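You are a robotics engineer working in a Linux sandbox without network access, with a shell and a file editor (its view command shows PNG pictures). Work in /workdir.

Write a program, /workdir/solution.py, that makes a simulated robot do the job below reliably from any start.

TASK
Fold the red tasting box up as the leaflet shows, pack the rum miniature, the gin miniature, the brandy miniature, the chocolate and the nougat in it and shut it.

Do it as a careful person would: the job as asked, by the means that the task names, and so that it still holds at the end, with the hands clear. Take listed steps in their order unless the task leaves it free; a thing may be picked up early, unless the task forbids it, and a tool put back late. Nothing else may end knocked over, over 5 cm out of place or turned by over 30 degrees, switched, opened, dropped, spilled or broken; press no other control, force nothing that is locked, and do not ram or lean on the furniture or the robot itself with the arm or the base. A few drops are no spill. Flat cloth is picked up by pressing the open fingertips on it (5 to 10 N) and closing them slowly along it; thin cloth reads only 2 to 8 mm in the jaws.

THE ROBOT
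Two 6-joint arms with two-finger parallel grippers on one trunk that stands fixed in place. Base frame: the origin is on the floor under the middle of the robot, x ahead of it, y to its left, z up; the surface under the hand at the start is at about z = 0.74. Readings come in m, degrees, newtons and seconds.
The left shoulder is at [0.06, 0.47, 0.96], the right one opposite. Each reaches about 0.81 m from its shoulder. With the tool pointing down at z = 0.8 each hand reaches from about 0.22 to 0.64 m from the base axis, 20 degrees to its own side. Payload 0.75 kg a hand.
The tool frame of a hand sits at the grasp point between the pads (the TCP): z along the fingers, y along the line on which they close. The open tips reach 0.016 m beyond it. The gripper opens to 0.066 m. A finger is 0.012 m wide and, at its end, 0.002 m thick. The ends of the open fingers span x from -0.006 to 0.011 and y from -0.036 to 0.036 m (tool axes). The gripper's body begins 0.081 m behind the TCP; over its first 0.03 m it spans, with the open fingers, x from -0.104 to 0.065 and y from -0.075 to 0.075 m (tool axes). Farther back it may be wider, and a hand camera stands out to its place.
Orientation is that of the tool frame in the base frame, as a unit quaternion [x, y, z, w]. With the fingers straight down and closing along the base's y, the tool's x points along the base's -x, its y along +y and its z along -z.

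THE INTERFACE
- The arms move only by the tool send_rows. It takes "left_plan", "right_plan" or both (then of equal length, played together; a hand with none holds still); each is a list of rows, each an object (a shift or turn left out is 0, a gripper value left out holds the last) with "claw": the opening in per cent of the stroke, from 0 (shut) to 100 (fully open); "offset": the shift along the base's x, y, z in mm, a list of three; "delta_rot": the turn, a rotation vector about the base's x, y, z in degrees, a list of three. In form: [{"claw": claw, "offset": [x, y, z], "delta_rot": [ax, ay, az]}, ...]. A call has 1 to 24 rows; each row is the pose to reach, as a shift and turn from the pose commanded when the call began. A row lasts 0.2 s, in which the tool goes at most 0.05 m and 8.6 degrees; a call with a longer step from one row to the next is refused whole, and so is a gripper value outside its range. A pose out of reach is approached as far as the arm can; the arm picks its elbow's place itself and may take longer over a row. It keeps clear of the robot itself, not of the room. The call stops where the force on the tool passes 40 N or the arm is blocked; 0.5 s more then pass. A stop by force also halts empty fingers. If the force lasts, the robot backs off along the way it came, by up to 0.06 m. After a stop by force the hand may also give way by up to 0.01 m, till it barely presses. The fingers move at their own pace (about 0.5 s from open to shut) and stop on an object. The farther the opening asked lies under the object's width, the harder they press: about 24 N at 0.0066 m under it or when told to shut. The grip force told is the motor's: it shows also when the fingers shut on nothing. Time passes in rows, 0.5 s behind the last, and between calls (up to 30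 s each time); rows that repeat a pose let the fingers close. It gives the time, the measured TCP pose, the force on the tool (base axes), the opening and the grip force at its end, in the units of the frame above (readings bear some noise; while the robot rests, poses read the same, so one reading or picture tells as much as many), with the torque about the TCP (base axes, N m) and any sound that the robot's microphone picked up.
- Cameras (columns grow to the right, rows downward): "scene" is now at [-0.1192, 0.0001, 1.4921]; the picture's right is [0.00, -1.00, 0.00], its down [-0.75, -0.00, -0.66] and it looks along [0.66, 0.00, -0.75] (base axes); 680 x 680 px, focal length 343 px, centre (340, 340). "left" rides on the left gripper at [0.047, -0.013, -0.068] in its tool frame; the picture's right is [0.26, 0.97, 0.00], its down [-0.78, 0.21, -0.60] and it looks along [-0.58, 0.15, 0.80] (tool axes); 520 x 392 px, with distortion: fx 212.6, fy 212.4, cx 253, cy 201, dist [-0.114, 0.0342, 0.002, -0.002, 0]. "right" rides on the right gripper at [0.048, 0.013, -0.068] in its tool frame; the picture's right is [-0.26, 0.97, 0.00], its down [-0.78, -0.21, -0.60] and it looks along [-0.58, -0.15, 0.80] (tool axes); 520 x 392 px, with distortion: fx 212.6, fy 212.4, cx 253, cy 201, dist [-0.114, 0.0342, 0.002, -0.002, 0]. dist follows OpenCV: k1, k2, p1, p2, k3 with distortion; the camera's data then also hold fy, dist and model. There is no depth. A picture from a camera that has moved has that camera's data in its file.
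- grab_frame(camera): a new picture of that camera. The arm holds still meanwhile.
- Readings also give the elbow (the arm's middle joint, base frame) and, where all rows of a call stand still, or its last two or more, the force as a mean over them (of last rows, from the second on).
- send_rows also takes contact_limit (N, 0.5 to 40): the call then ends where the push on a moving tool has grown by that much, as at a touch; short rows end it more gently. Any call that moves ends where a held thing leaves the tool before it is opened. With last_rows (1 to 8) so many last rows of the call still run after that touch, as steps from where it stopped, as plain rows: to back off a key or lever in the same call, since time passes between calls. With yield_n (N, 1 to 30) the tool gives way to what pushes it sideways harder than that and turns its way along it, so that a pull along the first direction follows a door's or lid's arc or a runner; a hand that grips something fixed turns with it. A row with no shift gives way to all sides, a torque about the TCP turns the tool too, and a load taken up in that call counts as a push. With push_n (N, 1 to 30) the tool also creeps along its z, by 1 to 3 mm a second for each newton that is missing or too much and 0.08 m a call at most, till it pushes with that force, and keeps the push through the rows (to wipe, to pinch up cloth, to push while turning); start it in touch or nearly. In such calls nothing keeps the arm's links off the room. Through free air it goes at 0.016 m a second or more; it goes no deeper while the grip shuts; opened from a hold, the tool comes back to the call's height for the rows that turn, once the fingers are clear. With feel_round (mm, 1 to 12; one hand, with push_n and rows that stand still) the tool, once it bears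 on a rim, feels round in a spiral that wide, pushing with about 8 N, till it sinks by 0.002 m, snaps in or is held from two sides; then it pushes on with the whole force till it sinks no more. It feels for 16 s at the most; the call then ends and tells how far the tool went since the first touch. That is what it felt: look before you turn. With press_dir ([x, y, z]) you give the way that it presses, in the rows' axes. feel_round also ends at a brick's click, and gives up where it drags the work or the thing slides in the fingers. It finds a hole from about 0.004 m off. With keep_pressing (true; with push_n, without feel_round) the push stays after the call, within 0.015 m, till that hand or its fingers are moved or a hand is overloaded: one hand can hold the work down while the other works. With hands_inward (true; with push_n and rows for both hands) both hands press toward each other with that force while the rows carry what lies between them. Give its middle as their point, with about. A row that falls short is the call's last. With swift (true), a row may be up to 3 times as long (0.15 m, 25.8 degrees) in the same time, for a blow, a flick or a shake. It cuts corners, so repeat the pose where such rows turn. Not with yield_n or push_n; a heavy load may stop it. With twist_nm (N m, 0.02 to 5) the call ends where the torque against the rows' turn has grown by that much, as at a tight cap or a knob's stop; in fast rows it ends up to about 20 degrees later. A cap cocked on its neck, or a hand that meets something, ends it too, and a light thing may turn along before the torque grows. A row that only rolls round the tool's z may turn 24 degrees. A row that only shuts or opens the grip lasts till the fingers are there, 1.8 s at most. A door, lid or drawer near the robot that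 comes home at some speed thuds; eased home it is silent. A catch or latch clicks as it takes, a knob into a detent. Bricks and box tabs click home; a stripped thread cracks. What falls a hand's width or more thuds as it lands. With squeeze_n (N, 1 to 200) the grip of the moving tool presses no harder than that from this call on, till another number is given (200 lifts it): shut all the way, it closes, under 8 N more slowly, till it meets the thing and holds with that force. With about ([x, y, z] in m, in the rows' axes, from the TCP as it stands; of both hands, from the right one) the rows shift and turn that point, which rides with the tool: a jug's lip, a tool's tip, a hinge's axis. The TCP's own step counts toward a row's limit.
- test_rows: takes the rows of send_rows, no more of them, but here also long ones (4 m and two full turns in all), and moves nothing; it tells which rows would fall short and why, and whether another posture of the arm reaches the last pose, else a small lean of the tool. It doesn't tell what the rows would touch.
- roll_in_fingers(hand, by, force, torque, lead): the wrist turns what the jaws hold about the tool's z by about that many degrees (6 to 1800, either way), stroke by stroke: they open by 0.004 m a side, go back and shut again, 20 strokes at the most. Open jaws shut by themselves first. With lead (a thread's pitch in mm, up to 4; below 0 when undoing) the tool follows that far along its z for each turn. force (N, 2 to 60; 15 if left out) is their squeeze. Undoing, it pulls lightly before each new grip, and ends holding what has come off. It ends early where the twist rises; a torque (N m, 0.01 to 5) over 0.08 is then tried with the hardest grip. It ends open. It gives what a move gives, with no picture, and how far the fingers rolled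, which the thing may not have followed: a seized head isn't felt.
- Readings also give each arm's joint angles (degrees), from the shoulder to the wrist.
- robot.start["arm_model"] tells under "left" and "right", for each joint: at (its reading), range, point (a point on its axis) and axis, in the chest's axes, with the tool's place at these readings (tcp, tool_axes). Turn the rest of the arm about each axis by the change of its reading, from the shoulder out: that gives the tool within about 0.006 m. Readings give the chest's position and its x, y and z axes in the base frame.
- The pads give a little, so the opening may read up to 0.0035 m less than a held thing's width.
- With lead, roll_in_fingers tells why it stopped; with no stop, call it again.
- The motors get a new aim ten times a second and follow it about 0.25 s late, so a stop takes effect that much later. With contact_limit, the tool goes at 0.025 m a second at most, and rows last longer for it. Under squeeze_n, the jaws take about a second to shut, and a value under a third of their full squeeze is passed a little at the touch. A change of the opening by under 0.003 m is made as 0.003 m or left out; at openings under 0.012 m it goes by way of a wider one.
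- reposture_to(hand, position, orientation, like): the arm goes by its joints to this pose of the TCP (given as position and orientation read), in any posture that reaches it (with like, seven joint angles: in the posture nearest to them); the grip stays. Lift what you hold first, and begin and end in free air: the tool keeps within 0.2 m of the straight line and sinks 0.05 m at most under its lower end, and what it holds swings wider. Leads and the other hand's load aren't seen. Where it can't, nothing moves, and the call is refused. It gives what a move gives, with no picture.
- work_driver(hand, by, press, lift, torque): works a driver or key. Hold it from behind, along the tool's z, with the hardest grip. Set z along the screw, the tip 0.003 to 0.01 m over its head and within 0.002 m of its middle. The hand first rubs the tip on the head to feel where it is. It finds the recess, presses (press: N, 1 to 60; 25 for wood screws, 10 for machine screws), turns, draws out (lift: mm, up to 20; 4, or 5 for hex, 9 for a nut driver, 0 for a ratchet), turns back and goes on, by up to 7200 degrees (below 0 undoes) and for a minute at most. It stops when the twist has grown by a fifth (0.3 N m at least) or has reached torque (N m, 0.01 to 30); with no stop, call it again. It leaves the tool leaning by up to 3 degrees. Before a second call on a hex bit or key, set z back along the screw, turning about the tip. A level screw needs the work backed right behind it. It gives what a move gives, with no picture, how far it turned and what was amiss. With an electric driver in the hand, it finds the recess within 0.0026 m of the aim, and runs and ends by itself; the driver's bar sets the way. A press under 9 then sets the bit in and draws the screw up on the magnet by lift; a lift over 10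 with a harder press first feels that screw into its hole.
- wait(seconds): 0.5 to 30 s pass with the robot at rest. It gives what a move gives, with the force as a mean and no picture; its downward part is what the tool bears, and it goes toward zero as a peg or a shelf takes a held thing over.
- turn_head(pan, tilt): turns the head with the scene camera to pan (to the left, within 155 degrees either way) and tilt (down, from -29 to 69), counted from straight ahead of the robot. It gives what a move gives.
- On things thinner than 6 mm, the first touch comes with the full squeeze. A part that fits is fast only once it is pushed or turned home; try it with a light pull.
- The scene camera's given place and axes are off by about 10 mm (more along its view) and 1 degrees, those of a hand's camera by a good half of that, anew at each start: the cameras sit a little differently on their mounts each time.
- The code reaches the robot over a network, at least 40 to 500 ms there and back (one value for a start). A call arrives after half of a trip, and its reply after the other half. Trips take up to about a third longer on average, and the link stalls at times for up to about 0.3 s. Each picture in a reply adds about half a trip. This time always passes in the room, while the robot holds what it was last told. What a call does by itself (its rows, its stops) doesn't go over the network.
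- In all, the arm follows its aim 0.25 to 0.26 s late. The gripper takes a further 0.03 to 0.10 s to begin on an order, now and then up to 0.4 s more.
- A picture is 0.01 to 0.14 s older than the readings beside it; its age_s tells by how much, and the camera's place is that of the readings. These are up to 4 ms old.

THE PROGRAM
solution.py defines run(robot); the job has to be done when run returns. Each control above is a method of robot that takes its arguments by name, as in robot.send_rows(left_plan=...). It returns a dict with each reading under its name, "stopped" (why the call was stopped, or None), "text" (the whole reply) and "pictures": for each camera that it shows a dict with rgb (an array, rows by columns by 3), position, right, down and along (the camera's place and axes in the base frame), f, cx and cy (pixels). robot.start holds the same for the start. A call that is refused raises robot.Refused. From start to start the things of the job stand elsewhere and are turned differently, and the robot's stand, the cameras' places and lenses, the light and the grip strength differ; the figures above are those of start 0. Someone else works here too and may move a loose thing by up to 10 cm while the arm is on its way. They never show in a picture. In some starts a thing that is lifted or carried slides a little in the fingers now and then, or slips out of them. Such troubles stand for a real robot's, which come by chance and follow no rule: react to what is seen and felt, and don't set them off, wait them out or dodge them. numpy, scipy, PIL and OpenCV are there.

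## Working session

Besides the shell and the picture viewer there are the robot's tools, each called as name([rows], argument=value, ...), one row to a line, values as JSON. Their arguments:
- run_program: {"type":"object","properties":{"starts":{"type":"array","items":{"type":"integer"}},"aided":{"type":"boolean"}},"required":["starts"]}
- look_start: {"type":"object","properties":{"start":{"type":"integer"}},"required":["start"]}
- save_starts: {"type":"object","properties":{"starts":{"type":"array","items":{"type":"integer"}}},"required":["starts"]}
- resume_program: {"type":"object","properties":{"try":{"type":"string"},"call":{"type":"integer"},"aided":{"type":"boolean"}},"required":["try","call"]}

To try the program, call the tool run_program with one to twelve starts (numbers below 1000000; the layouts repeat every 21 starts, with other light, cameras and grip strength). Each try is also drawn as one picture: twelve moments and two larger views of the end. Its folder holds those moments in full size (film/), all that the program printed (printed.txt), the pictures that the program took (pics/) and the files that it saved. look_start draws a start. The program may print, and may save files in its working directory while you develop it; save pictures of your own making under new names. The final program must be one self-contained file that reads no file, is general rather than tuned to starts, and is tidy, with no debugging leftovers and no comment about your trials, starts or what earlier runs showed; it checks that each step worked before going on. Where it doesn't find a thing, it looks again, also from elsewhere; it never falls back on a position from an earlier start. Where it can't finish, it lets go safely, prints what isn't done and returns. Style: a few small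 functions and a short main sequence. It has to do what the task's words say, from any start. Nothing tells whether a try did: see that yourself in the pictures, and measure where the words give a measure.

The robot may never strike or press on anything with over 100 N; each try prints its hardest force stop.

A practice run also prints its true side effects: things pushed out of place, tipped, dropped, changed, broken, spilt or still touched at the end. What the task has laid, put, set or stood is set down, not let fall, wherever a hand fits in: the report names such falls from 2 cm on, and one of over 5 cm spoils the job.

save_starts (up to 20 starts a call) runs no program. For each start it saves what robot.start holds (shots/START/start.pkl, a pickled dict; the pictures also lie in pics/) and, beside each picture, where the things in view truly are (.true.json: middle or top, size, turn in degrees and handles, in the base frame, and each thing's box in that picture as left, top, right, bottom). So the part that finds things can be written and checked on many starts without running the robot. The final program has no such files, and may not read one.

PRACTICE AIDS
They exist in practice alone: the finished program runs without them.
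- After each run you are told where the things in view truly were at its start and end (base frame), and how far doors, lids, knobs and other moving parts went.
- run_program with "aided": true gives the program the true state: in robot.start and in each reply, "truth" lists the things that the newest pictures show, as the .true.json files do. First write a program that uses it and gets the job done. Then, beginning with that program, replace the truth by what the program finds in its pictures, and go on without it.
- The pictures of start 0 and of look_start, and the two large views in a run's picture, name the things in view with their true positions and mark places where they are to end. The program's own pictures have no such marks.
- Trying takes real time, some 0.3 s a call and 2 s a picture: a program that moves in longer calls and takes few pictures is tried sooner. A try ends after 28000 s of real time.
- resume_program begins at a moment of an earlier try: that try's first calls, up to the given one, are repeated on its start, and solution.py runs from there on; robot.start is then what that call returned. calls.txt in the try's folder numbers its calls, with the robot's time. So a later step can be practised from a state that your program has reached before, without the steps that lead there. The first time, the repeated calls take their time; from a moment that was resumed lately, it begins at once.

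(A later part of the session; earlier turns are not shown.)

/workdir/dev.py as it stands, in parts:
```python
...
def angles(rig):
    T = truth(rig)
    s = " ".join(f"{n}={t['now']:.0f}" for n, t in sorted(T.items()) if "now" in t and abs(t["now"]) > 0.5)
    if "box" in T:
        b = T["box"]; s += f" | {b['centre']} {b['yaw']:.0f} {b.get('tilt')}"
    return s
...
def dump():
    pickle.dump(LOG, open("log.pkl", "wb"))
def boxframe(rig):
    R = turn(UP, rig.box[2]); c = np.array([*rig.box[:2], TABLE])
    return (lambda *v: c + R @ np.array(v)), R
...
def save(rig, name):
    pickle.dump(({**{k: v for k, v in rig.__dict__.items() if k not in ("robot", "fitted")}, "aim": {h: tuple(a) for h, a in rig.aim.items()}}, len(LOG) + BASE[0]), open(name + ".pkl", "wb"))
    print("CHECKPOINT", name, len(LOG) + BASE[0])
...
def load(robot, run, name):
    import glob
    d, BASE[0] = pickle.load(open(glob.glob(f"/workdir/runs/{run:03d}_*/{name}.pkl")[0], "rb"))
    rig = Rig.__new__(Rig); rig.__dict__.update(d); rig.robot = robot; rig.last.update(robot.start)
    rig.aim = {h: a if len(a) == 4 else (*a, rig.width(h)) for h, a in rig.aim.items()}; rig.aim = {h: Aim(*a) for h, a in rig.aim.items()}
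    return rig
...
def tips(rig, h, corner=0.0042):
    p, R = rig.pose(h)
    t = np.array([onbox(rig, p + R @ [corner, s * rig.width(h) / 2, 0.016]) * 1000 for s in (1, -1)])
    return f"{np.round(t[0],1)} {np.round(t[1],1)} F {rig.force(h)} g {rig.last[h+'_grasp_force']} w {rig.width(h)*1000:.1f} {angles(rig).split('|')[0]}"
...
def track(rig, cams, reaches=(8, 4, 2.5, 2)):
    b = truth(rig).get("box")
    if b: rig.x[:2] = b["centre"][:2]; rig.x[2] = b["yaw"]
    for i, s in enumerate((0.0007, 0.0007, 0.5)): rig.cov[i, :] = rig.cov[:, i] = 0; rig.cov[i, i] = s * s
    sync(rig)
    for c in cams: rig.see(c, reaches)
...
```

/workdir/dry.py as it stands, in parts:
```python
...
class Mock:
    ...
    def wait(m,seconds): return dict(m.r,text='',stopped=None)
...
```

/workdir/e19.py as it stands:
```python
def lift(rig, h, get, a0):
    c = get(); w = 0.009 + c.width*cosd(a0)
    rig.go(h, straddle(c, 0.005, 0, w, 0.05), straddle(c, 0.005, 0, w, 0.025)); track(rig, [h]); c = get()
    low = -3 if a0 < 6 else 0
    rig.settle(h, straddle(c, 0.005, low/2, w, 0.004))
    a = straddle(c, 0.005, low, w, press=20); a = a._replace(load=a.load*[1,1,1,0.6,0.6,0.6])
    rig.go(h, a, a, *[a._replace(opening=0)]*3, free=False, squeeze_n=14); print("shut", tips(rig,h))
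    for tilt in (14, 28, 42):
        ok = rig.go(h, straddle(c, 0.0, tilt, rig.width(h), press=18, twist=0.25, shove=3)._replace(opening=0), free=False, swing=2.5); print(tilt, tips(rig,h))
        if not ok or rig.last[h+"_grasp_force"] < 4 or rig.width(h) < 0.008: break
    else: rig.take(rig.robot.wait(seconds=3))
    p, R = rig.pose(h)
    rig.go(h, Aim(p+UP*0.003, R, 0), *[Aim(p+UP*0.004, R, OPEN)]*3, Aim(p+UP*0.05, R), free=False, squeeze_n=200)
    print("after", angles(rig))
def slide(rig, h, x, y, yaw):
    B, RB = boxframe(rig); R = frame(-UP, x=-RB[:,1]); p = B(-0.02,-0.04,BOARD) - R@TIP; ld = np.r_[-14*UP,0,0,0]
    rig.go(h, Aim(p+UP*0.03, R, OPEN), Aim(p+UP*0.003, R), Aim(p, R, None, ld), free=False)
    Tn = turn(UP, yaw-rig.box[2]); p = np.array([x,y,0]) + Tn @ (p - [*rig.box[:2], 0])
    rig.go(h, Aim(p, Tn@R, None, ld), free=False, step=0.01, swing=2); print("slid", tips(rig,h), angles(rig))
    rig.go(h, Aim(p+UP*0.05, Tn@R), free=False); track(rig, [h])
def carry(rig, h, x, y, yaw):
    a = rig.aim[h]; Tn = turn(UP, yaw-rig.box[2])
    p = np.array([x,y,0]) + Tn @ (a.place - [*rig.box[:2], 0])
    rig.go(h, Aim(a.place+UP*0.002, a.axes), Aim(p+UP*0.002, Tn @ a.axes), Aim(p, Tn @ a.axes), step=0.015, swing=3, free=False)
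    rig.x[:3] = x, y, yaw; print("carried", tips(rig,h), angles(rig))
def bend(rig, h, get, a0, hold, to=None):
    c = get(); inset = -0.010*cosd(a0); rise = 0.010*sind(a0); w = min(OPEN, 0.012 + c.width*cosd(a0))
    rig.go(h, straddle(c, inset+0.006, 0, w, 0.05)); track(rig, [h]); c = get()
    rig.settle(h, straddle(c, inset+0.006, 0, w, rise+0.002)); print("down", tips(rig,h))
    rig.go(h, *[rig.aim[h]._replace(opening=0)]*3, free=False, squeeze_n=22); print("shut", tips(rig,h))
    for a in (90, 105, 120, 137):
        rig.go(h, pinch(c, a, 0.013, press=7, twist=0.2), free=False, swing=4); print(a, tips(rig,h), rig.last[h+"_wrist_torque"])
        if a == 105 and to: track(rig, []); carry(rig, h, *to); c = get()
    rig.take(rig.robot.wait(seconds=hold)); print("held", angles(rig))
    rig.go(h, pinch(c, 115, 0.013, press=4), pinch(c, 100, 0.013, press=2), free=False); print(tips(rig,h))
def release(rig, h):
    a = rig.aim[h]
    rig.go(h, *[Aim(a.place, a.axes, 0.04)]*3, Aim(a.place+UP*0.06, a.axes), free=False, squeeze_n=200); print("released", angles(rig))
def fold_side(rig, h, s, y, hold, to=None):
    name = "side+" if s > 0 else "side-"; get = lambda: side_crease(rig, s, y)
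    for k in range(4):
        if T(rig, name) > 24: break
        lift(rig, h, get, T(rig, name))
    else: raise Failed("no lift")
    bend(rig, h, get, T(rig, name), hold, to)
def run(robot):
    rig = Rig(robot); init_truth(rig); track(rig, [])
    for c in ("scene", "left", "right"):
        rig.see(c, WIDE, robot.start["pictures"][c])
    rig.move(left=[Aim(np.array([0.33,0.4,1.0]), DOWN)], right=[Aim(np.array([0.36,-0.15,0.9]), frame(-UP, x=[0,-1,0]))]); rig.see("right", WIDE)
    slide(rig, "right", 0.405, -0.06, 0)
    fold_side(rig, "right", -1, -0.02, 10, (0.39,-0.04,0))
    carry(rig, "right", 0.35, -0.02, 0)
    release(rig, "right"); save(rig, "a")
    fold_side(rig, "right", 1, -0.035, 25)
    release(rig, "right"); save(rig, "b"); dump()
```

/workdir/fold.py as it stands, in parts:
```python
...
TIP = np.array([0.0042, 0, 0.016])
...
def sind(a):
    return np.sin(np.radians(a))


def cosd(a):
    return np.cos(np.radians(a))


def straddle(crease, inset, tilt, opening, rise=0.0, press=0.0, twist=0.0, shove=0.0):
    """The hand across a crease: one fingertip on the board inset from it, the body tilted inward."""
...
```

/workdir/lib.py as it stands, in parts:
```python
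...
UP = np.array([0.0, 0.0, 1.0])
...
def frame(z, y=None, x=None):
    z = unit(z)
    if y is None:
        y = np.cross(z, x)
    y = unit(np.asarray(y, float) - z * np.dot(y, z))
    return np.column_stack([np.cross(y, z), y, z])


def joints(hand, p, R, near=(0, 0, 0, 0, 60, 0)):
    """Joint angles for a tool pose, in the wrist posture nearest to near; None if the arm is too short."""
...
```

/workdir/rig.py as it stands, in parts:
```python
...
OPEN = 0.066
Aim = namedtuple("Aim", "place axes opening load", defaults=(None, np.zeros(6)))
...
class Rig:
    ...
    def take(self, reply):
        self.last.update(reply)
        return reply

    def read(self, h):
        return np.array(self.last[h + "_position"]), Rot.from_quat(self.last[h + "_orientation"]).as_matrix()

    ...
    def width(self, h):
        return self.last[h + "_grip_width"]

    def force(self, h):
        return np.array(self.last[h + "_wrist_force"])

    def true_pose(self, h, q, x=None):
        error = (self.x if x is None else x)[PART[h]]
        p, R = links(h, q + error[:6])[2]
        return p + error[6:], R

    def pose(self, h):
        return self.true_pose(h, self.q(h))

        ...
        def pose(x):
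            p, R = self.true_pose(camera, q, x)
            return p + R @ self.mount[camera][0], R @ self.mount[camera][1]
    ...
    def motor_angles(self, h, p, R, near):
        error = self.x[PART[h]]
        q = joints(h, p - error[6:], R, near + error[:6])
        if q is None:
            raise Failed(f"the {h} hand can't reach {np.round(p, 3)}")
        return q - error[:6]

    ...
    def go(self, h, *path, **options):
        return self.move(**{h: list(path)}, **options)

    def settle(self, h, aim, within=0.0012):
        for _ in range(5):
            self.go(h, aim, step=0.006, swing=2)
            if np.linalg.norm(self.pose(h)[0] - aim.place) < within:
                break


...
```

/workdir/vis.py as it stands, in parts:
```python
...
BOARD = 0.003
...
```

```bash
cd /workdir
python3 - <<'E'
s=open('rig.py').read()
s=s.replace('''    def settle(self''','''    def way(self, h, aim):
        """A straight way to an aim on which the wrist turns within its range."""
        start, q = self.aim[h], self.q(h)
        q0, q1 = (self.motor_angles(h, a.place, a.axes, q) for a in (start, aim))
        return [aim._replace(place=start.place + t * (aim.place - start.place), axes=self.true_pose(h, q0 + t * (q1 - q0))[1])
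                for t in (0.25, 0.5, 0.75, 1)]

    def settle(self''')
open('rig.py','w').write(s)
s=open('e19.py').read()
s=s[:s.index("def run")]
s=s.replace("a = straddle(c, 0.005, low, w, press=20)","a = straddle(c, 0.005, low, w, press=20, shove=2)").replace("squeeze_n=14","squeeze_n=13").replace("press=18, twist=0.25, shove=3","press=21, twist=0.25, shove=5")
s=s.replace('print(tilt, tips(rig,h))','print(tilt, f"w{rig.width(h)*1000:.0f}", angles(rig).split("|")[0], end="; ")')
s=s.replace('; print("shut", tips(rig,h))','').replace('; print("down", tips(rig,h))','').replace('; print(a, tips(rig,h), rig.last[h+"_wrist_torque"])','').replace('free=False); print(tips(rig,h))','free=False)')
s+='''
def hold(rig, h, x, y, P=12):
    B, RB = boxframe(rig); R = frame(-UP, x=RB[:,1]*(1 if h == "left" else -1)); p = B(x,y,BOARD) - R@TIP
    rig.go(h, *rig.way(h, Aim(p+UP*0.09, R, OPEN)), Aim(p+UP*0.004, R)); rig.go(h, Aim(p, R, None, np.r_[-P*UP,0,0,0]), free=False)
def unhold(rig, h):
    p, R = rig.pose(h); rig.go(h, Aim(p+UP*0.002, R), Aim(p+UP*0.10, R), free=False)
def ear_aim(rig, s, e, a, flip, opening, rise=0.0, off=0.0):
    B, RB = boxframe(rig); d = RB @ [-s*sind(a), e*cosd(a), 0]
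    R = frame(-UP, x=flip*d)
    return Aim(B(s*(0.1015+off), e*0.0735, 0.032+rise) + 0.035*d - R@[0.002,0,0.016], R, opening)
def fold_ear(rig, h, s, e, top, wait):
    name = ("fore" if e < 0 else "hind") + ("+" if s > 0 else "-")
    def room(flip):
        q = np.array([joints(h, *ear_aim(rig, s, e, a, flip, 0)[:2])[5] for a in range(0, 160, 10)])
        return -abs(q).max()
    flip = max((1, -1), key=room)
    rig.go(h, *rig.way(h, ear_aim(rig, s, e, 0, flip, 0.03, 0.05, 0.006))); track(rig, [h])
    rig.settle(h, ear_aim(rig, s, e, 0, flip, 0.03, 0.02, 0.006), 0.002)
    rig.go(h, ear_aim(rig, s, e, 0, flip, 0.03, 0, 0.005), *[ear_aim(rig, s, e, 0, flip, 0, 0, 0.004)]*3, free=False, squeeze_n=20); print(name, f"w{rig.width(h)*1000:.1f}", end="; ")
    for part in ((10, 30, 50, 70, 90), (110, 130, top)):
        rig.go(h, *[ear_aim(rig, s, e, a, flip, 0) for a in part], free=False, swing=7); print(part[-1], f"w{rig.width(h)*1000:.1f}", rig.force(h), angles(rig).split("|")[0], end="; ")
    rig.take(rig.robot.wait(seconds=wait))
    rig.go(h, *[ear_aim(rig, s, e, a, flip, 0) for a in (130, 110, 92)], *[ear_aim(rig, s, e, 90, flip, 0.03)]*3, ear_aim(rig, s, e, 90, flip, 0.03, 0.06), free=False, swing=7, squeeze_n=200)
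    print("\\n  ->", angles(rig))
'''
open('steps.py','w').write(s)
open('e22.py','w').write('''
def run(robot):
    rig = load(robot, 32, "a"); track(rig, [])
    slide(rig, "right", 0.335, -0.11, 0)
    fold_side(rig, "right", 1, -0.03, 20)
    carry(rig, "right", 0.345, -0.02, 0)
    release(rig, "right"); track(rig, ["right"]); save(rig, "a")
    hold(rig, "left", 0, 0.2); track(rig, ["left"])
    fold_ear(rig, "right", 1, -1, 150, 2)
    fold_ear(rig, "right", -1, -1, 150, 8)
    save(rig, "b"); unhold(rig, "left")
    hold(rig, "right", 0, -0.15)
    fold_ear(rig, "left", 1, 1, 150, 5)
    fold_ear(rig, "left", -1, 1, 150, 5)
    unhold(rig, "right"); track(rig, ["scene", "left", "right"]); save(rig, "c"); dump()
''')
E
./mk steps.py e22.py
```

```text
(no output)
```

resume_program(try="032_start8", call=49, aided=true)

```text
start 8: the program ran to its end; ended at 341 s after 116 calls; force stops 0; side effects: none; picture: runs/034_start8/film.png
truly, at the start (base frame, m): red tasting box middle [0.461, -0.058, 0.741], turned 7.0 degrees; rum miniature middle [0.403, -0.472, 0.75], turned -166.0 degrees; red tasting box inside top [0.46, -0.056, 0.743], turned 7.0 degrees; gin miniature middle [0.594, -0.274, 0.75], turned -63.0 degrees; brandy miniature middle [0.32, -0.268, 0.75], turned 177.0 degrees; chocolate middle [0.566, 0.335, 0.749], turned 4.0 degrees; nougat middle [0.46, 0.41, 0.749], turned 108.0 degrees; red tasting box left front ear middle [0.348, -0.175, 0.741], turned to -0.0 degrees (shut 90.0, open 0.0); red tasting box left back ear middle [0.324, 0.026, 0.741], turned to 0.0 degrees (shut 90.0, open 0.0); red tasting box left lid wing middle [0.322, 0.126, 0.741], turned to 0.0 degrees (shut 90.0, open 0.0); red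 tasting box inner wall middle [0.479, -0.212, 0.741], turned to -0.0 degrees (shut 90.0, open 0.0); red tasting box wall top middle [0.476, -0.185, 0.741], turned to -0.0 degrees (shut 90.0, open 0.0); red tasting box back wall middle [0.449, 0.042, 0.741], turned to -0.0 degrees (shut 90.0, open 0.0); red tasting box lid middle [0.437, 0.137, 0.741], turned to 0.0 degrees (shut 90.0, open 0.0); red tasting box front wall middle [0.473, -0.158, 0.741], turned to -0.0 degrees (shut 90.0, open 0.0); red tasting box left side middle [0.336, -0.073, 0.741], turned to 0.0 degrees (shut 90.0, open 0.0)
truly, at the end (base frame, m): red tasting box middle [0.346, -0.02, 0.742], turned 0.0 degrees; rum miniature middle [0.403, -0.472, 0.75], turned -166.0 degrees; red tasting box inside top [0.346, -0.018, 0.743], turned 0.0 degrees; gin miniature middle [0.594, -0.274, 0.75], turned -63.0 degrees; brandy miniature middle [0.287, -0.292, 0.75], turned -122.0 degrees; chocolate middle [0.566, 0.335, 0.749], turned 4.0 degrees; nougat middle [0.46, 0.41, 0.749], turned 108.0 degrees; red tasting box left back ear middle [0.267, 0.055, 0.769], turned to 87.4 degrees (shut 90.0, open 0.0); red tasting box left side middle [0.241, -0.02, 0.765], turned to 81.1 degrees (shut 90.0, open 0.0); red tasting box inner wall middle [0.346, -0.175, 0.741], turned to 0.1 degrees (shut 90.0, open 0.0); red tasting box wall top middle [0.346, -0.148, 0.742], turned to -0.2 degrees (shut 90.0, open 0.0); red tasting box back wall middle [0.346, 0.081, 0.742], turned to 0.0 degrees (shut 90.0, open 0.0); red tasting box front wall middle [0.346, -0.121, 0.742], turned to 0.0 degrees (shut 90.0, open 0.0); red tasting box right front ear middle [0.422, -0.096, 0.769], turned to 84.9 degrees (shut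 90.0, open 0.0); red tasting box left front ear middle [0.27, -0.094, 0.77], turned to 89.1 degrees (shut 90.0, open 0.0); red tasting box right back ear middle [0.424, 0.054, 0.769], turned to 89.3 degrees (shut 90.0, open 0.0)
truly, parts that move: red tasting box left front ear turns from 90 (shut) to 0 (open) degrees: -0 at the start, -1.3 to 150.3 on the way, 89.1 at the end; red tasting box left back ear turns from 90 (shut) to 0 (open) degrees: 0 at the start, -1.2 to 149.7 on the way, 87.4 at the end; red tasting box left lid wing turns from 90 (shut) to 0 (open) degrees: 0 at the start, 0 to 0 on the way, 0 at the end; red tasting box inner wall turns from 90 (shut) to 0 (open) degrees: -0 at the start, -0 to 0.2 on the way, 0.1 at the end; red tasting box wall top turns from 90 (shut) to 0 (open) degrees: -0 at the start, -0.2 to -0 on the way, -0.2 at the end; red tasting box back wall turns from 90 (shut) to 0 (open) degrees: -0 at the start, -0.7 to 0.2 on the way, 0 at the end; red tasting box lid turns from 90 (shut) to 0 (open) degrees: 0 at the start, -0.3 to 0.5 on the way, 0 at the end; red tasting box front wall turns from 90 (shut) to 0 (open) degrees: -0 at the start, -0.2 to 0.9 on the way, 0 at the end
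slid [ -71.1 -131.     3.6] [  -5.4 -129.7    3.5] F [1.6 5.3 2.8] g 0.0 w 65.7 fore-=-1 hind-=-1 side-=80  fore-=-1 hind-=-1 side-=80 | [0.339, -0.071, 0.742] 0 0
14 w49 fore+=1 fore-=-1 side+=17 side-=80 ; 28 w16 fore+=1 fore-=-1 side+=4 side-=80 ; after fore+=1 fore-=-1 side+=4 side-=80 | [0.328, -0.07, 0.742] -2 0
14 w45 fore+=1 fore-=-1 side+=20 side-=80 ; 28 w44 fore+=1 fore-=-1 side+=33 side-=80 ; 42 w44 fore+=1 fore-=-1 side+=47 side-=80 ; after fore+=1 fore-=-1 side+=23 side-=80 | [0.314, -0.071, 0.742] -1 0
14 w41 fore+=1 side+=37 side-=80 ; 28 w41 fore+=1 side+=52 side-=80 ; 42 w40 fore+=1 fore-=-1 side+=66 side-=80 ; after fore-=-1 side+=64 side-=80 | [0.326, -0.067, 0.742] -2 0
held fore+=-3 fore-=-1 hind+=-3 side+=137 side-=80 | [0.326, -0.069, 0.741] -1 0
carried [ 97.1 -29.2  14.5] [ 99.1 -29.2  14.8] F [-3.3 -4.6  1.3] g 28.1 w 2.0 fore+=-1 fore-=-1 hind+=-1 side+=100 side-=80  fore+=-1 fore-=-1 hind+=-1 side+=100 side-=80 | [0.344, -0.019, 0.742] 0 0
released fore+=-1 fore-=-1 hind+=-1 side+=81 side-=80 | [0.344, -0.019, 0.742] 0 0
CHECKPOINT a 107
fore+ w2.3; 90 w2.0 [-3.6 -3.1  2.7] fore+=90 side+=91 ; 150 w2.0 [-4.4 -4.9  3.8] fore+=151 side+=92 ; 
  -> fore+=85 hind-=-1 side+=82 | [0.345, -0.02, 0.742] 0 0
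see9 right n=56 box=[ 0.3453 -0.0197  0.0816] side+=81 fore+=-1 hind+=-1 side-=80 fore-=-1 hind-=-1 | true fore-=-1 hind-=-1 side-=80 | [0.345, -0.02, 0.742] 0 0
fore- w2.6; 90 w2.3 [-4.1 -4.9  2.9] fore-=91 side-=90 ; 150 w2.0 [-3.8 -6.8  1.4] fore-=150 side-=93 ; 
  -> back=-1 fore-=89 side-=81 | [0.345, -0.02, 0.742] 0 0
CHECKPOINT b 134
hind+ w2.6; 90 w2.3 [-7.7  7.7  7.7] fore+=85 fore-=89 hind+=91 side+=90 ; 150 w2.3 [-9.  11.1  6.1] fore+=85 fore-=89 hind+=152 side+=90 ; 
  -> fore+=85 fore-=89 hind+=89 side+=82 | [0.346, -0.02, 0.742] 0 0
see11 left n=41 box=[ 0.3458 -0.0204  0.328 ] side+=81 fore+=85 hind+=-1 side-=81 fore-=89 hind-=-1 | true fore+=85 fore-=89 hind-=-1 side-=81 | [0.346, -0.02, 0.742] 0 0
hind- w2.3; 90 w2.3 [-6.5  8.7  3.3] fore+=85 fore-=89 hind+=89 hind-=91 side-=91 ; 150 w2.3 [-8.3 14.3  7.9] fore+=85 fore-=89 hind+=89 hind-=149 side-=92 ; 
  -> fore+=85 fore-=89 hind+=89 hind-=87 side-=81 | [0.346, -0.02, 0.742] 0 0
CHECKPOINT c 165
```

```bash
cd /workdir
python3 sheet.py 34 3 1 own@-3:
```

```text
(no output)
```

View /workdir/v/a.png

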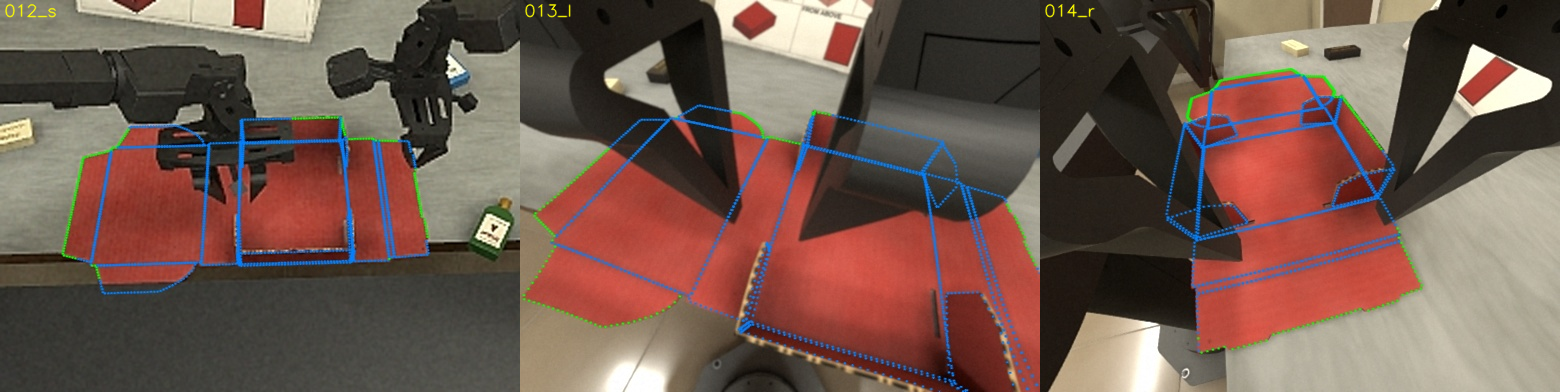

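```bash
cd /workdir && wc -l *.py && cat lib.py
```

```text
     9 an1.py
    22 an2.py
    30 an3.py
    23 an4.py
    86 dev.py
    30 dry.py
    22 e1.py
    34 e10.py
    41 e11.py
    42 e12.py
    47 e13.py
    35 e14.py
    54 e15.py
    54 e16.py
    22 e17.py
    28 e18.py
    56 e19.py
    25 e2.py
    29 e20.py
    26 e21.py
    15 e22.py
    22 e3.py
    30 e4.py
    30 e5.py
    30 e6.py
    35 e7.py
    32 e8.py
    39 e9.py
    64 ffit.py
    38 fold.py
    16 kin.py
    20 lay.py
    87 lib.py
   173 rig.py
    25 sheet.py
   656 solution.py
    69 steps.py
    73 tfit.py
    36 tmpl.py
   188 vis.py
  2393 total
from collections import namedtuple

import numpy as np
import cv2
from scipy.ndimage import map_coordinates
from scipy.spatial.transform import Rotation as Rot

HANDS = ("left", "right")
SHOULDER = {"left": np.array([0.06, 0.47, 0.96]), "right": np.array([0.06, -0.47, 0.96])}
LIMITS = np.array([[-175, 175], [-104, 70], [2, 178], [-175, 175], [-105, 126], [-175, 175]], float)
UP = np.array([0.0, 0.0, 1.0])


def unit(v):
    v = np.asarray(v, float)
    return v / np.linalg.norm(v)


def turn(axis, degrees):
    return cv2.Rodrigues(unit(axis) * np.radians(degrees))[0]


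def spun(vector):
    return cv2.Rodrigues(np.radians(vector))[0]


def rotvec(R):
    return np.degrees(Rot.from_matrix(R).as_rotvec())


def frame(z, y=None, x=None):
    z = unit(z)
    if y is None:
        y = np.cross(z, x)
    y = unit(np.asarray(y, float) - z * np.dot(y, z))
    return np.column_stack([np.cross(y, z), y, z])


def joints(hand, p, R, near=(0, 0, 0, 0, 60, 0)):
    """Joint angles for a tool pose, in the wrist posture nearest to near; None if the arm is too short."""
    w = p - 0.2 * R[:, 2] - SHOULDER[hand]
    upper, fore, skew = np.hypot(0.0595, 0.3), 0.3, np.arctan2(0.0595, 0.3)
    c = (w @ w - upper ** 2 - fore ** 2) / (2 * upper * fore)
    if abs(c) > 1:
        return None
    bend = np.arccos(c)
    lift = np.arctan2(np.hypot(w[0], w[1]), w[2]) - np.arctan2(fore * np.sin(bend), upper + fore * c) - skew
    pan, lift, elbow = np.degrees([np.arctan2(w[1], w[0]), lift, bend + skew])
    W = (turn(UP, pan) @ turn([0, 1, 0], lift + elbow)).T @ R
    m = -1 if hand == "left" else 1
    wrists = np.degrees([[m * np.arctan2(s * W[1, 2], s * W[0, 2]), s * np.arccos(np.clip(W[2, 2], -1, 1)),
                          m * np.arctan2(s * W[2, 1], -s * W[2, 0])] for s in (1, -1)])
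    return np.r_[m * pan, lift, elbow, min(wrists, key=lambda v: np.abs(v - near[3:]).sum())]


def links(hand, q):
    """A point on each joint's axis, the axes, and the tool's pose, for joint angles q."""
    m = -1 if hand == "left" else 1
    p, R, points, axes = SHOULDER[hand], np.eye(3), [], []
    for angle, axis, link in zip(q, ([0, 0, m], [0, 1, 0], [0, 1, 0], [0, 0, m], [0, 1, 0], [0, 0, m]),
                                 ([0, 0, 0], [0.0595, 0, 0.3], [0, 0, 0.2], [0, 0, 0.1], [0, 0, 0.1], [0, 0, 0.1])):
        points.append(p)
        axes.append(R @ axis)
        R = R @ turn(axis, angle)
        p = p + R @ link
    return np.array(points), np.array(axes), (p, R)


def joint_torques(hand, q, load):
    """What the joints must give for the tool to exert load = [force, torque about the TCP]."""
    points, axes, (p, _) = links(hand, q)
    return ((np.cross(p - points, load[:3]) + load[3:]) * axes).sum(1)


def droop(hand, q):
    """Degrees by which each joint sinks under the arm's own weight."""
    points, axes, (p, R) = links(hand, q)
    masses = ((1, 0.3 * points[1] + 0.7 * points[2], 0.8), (2, points[3], 0.85), (4, p - 0.11 * R[:, 2], 0.85))
    torque = sum((np.cross(c - points, -9.8 * m * UP) * axes).sum(1) * (np.arange(6) <= k) for k, c, m in masses)
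    return torque * [0, 0.135, 0.16, 0.6, 0.2, 0]


def margin(hand, p, R):
    q = joints(hand, p, R)
    if q is None:
        return -99.0
    return min((q - LIMITS[:, 0]).min(), (LIMITS[:, 1] - q).min(), q[2] - 25)
```

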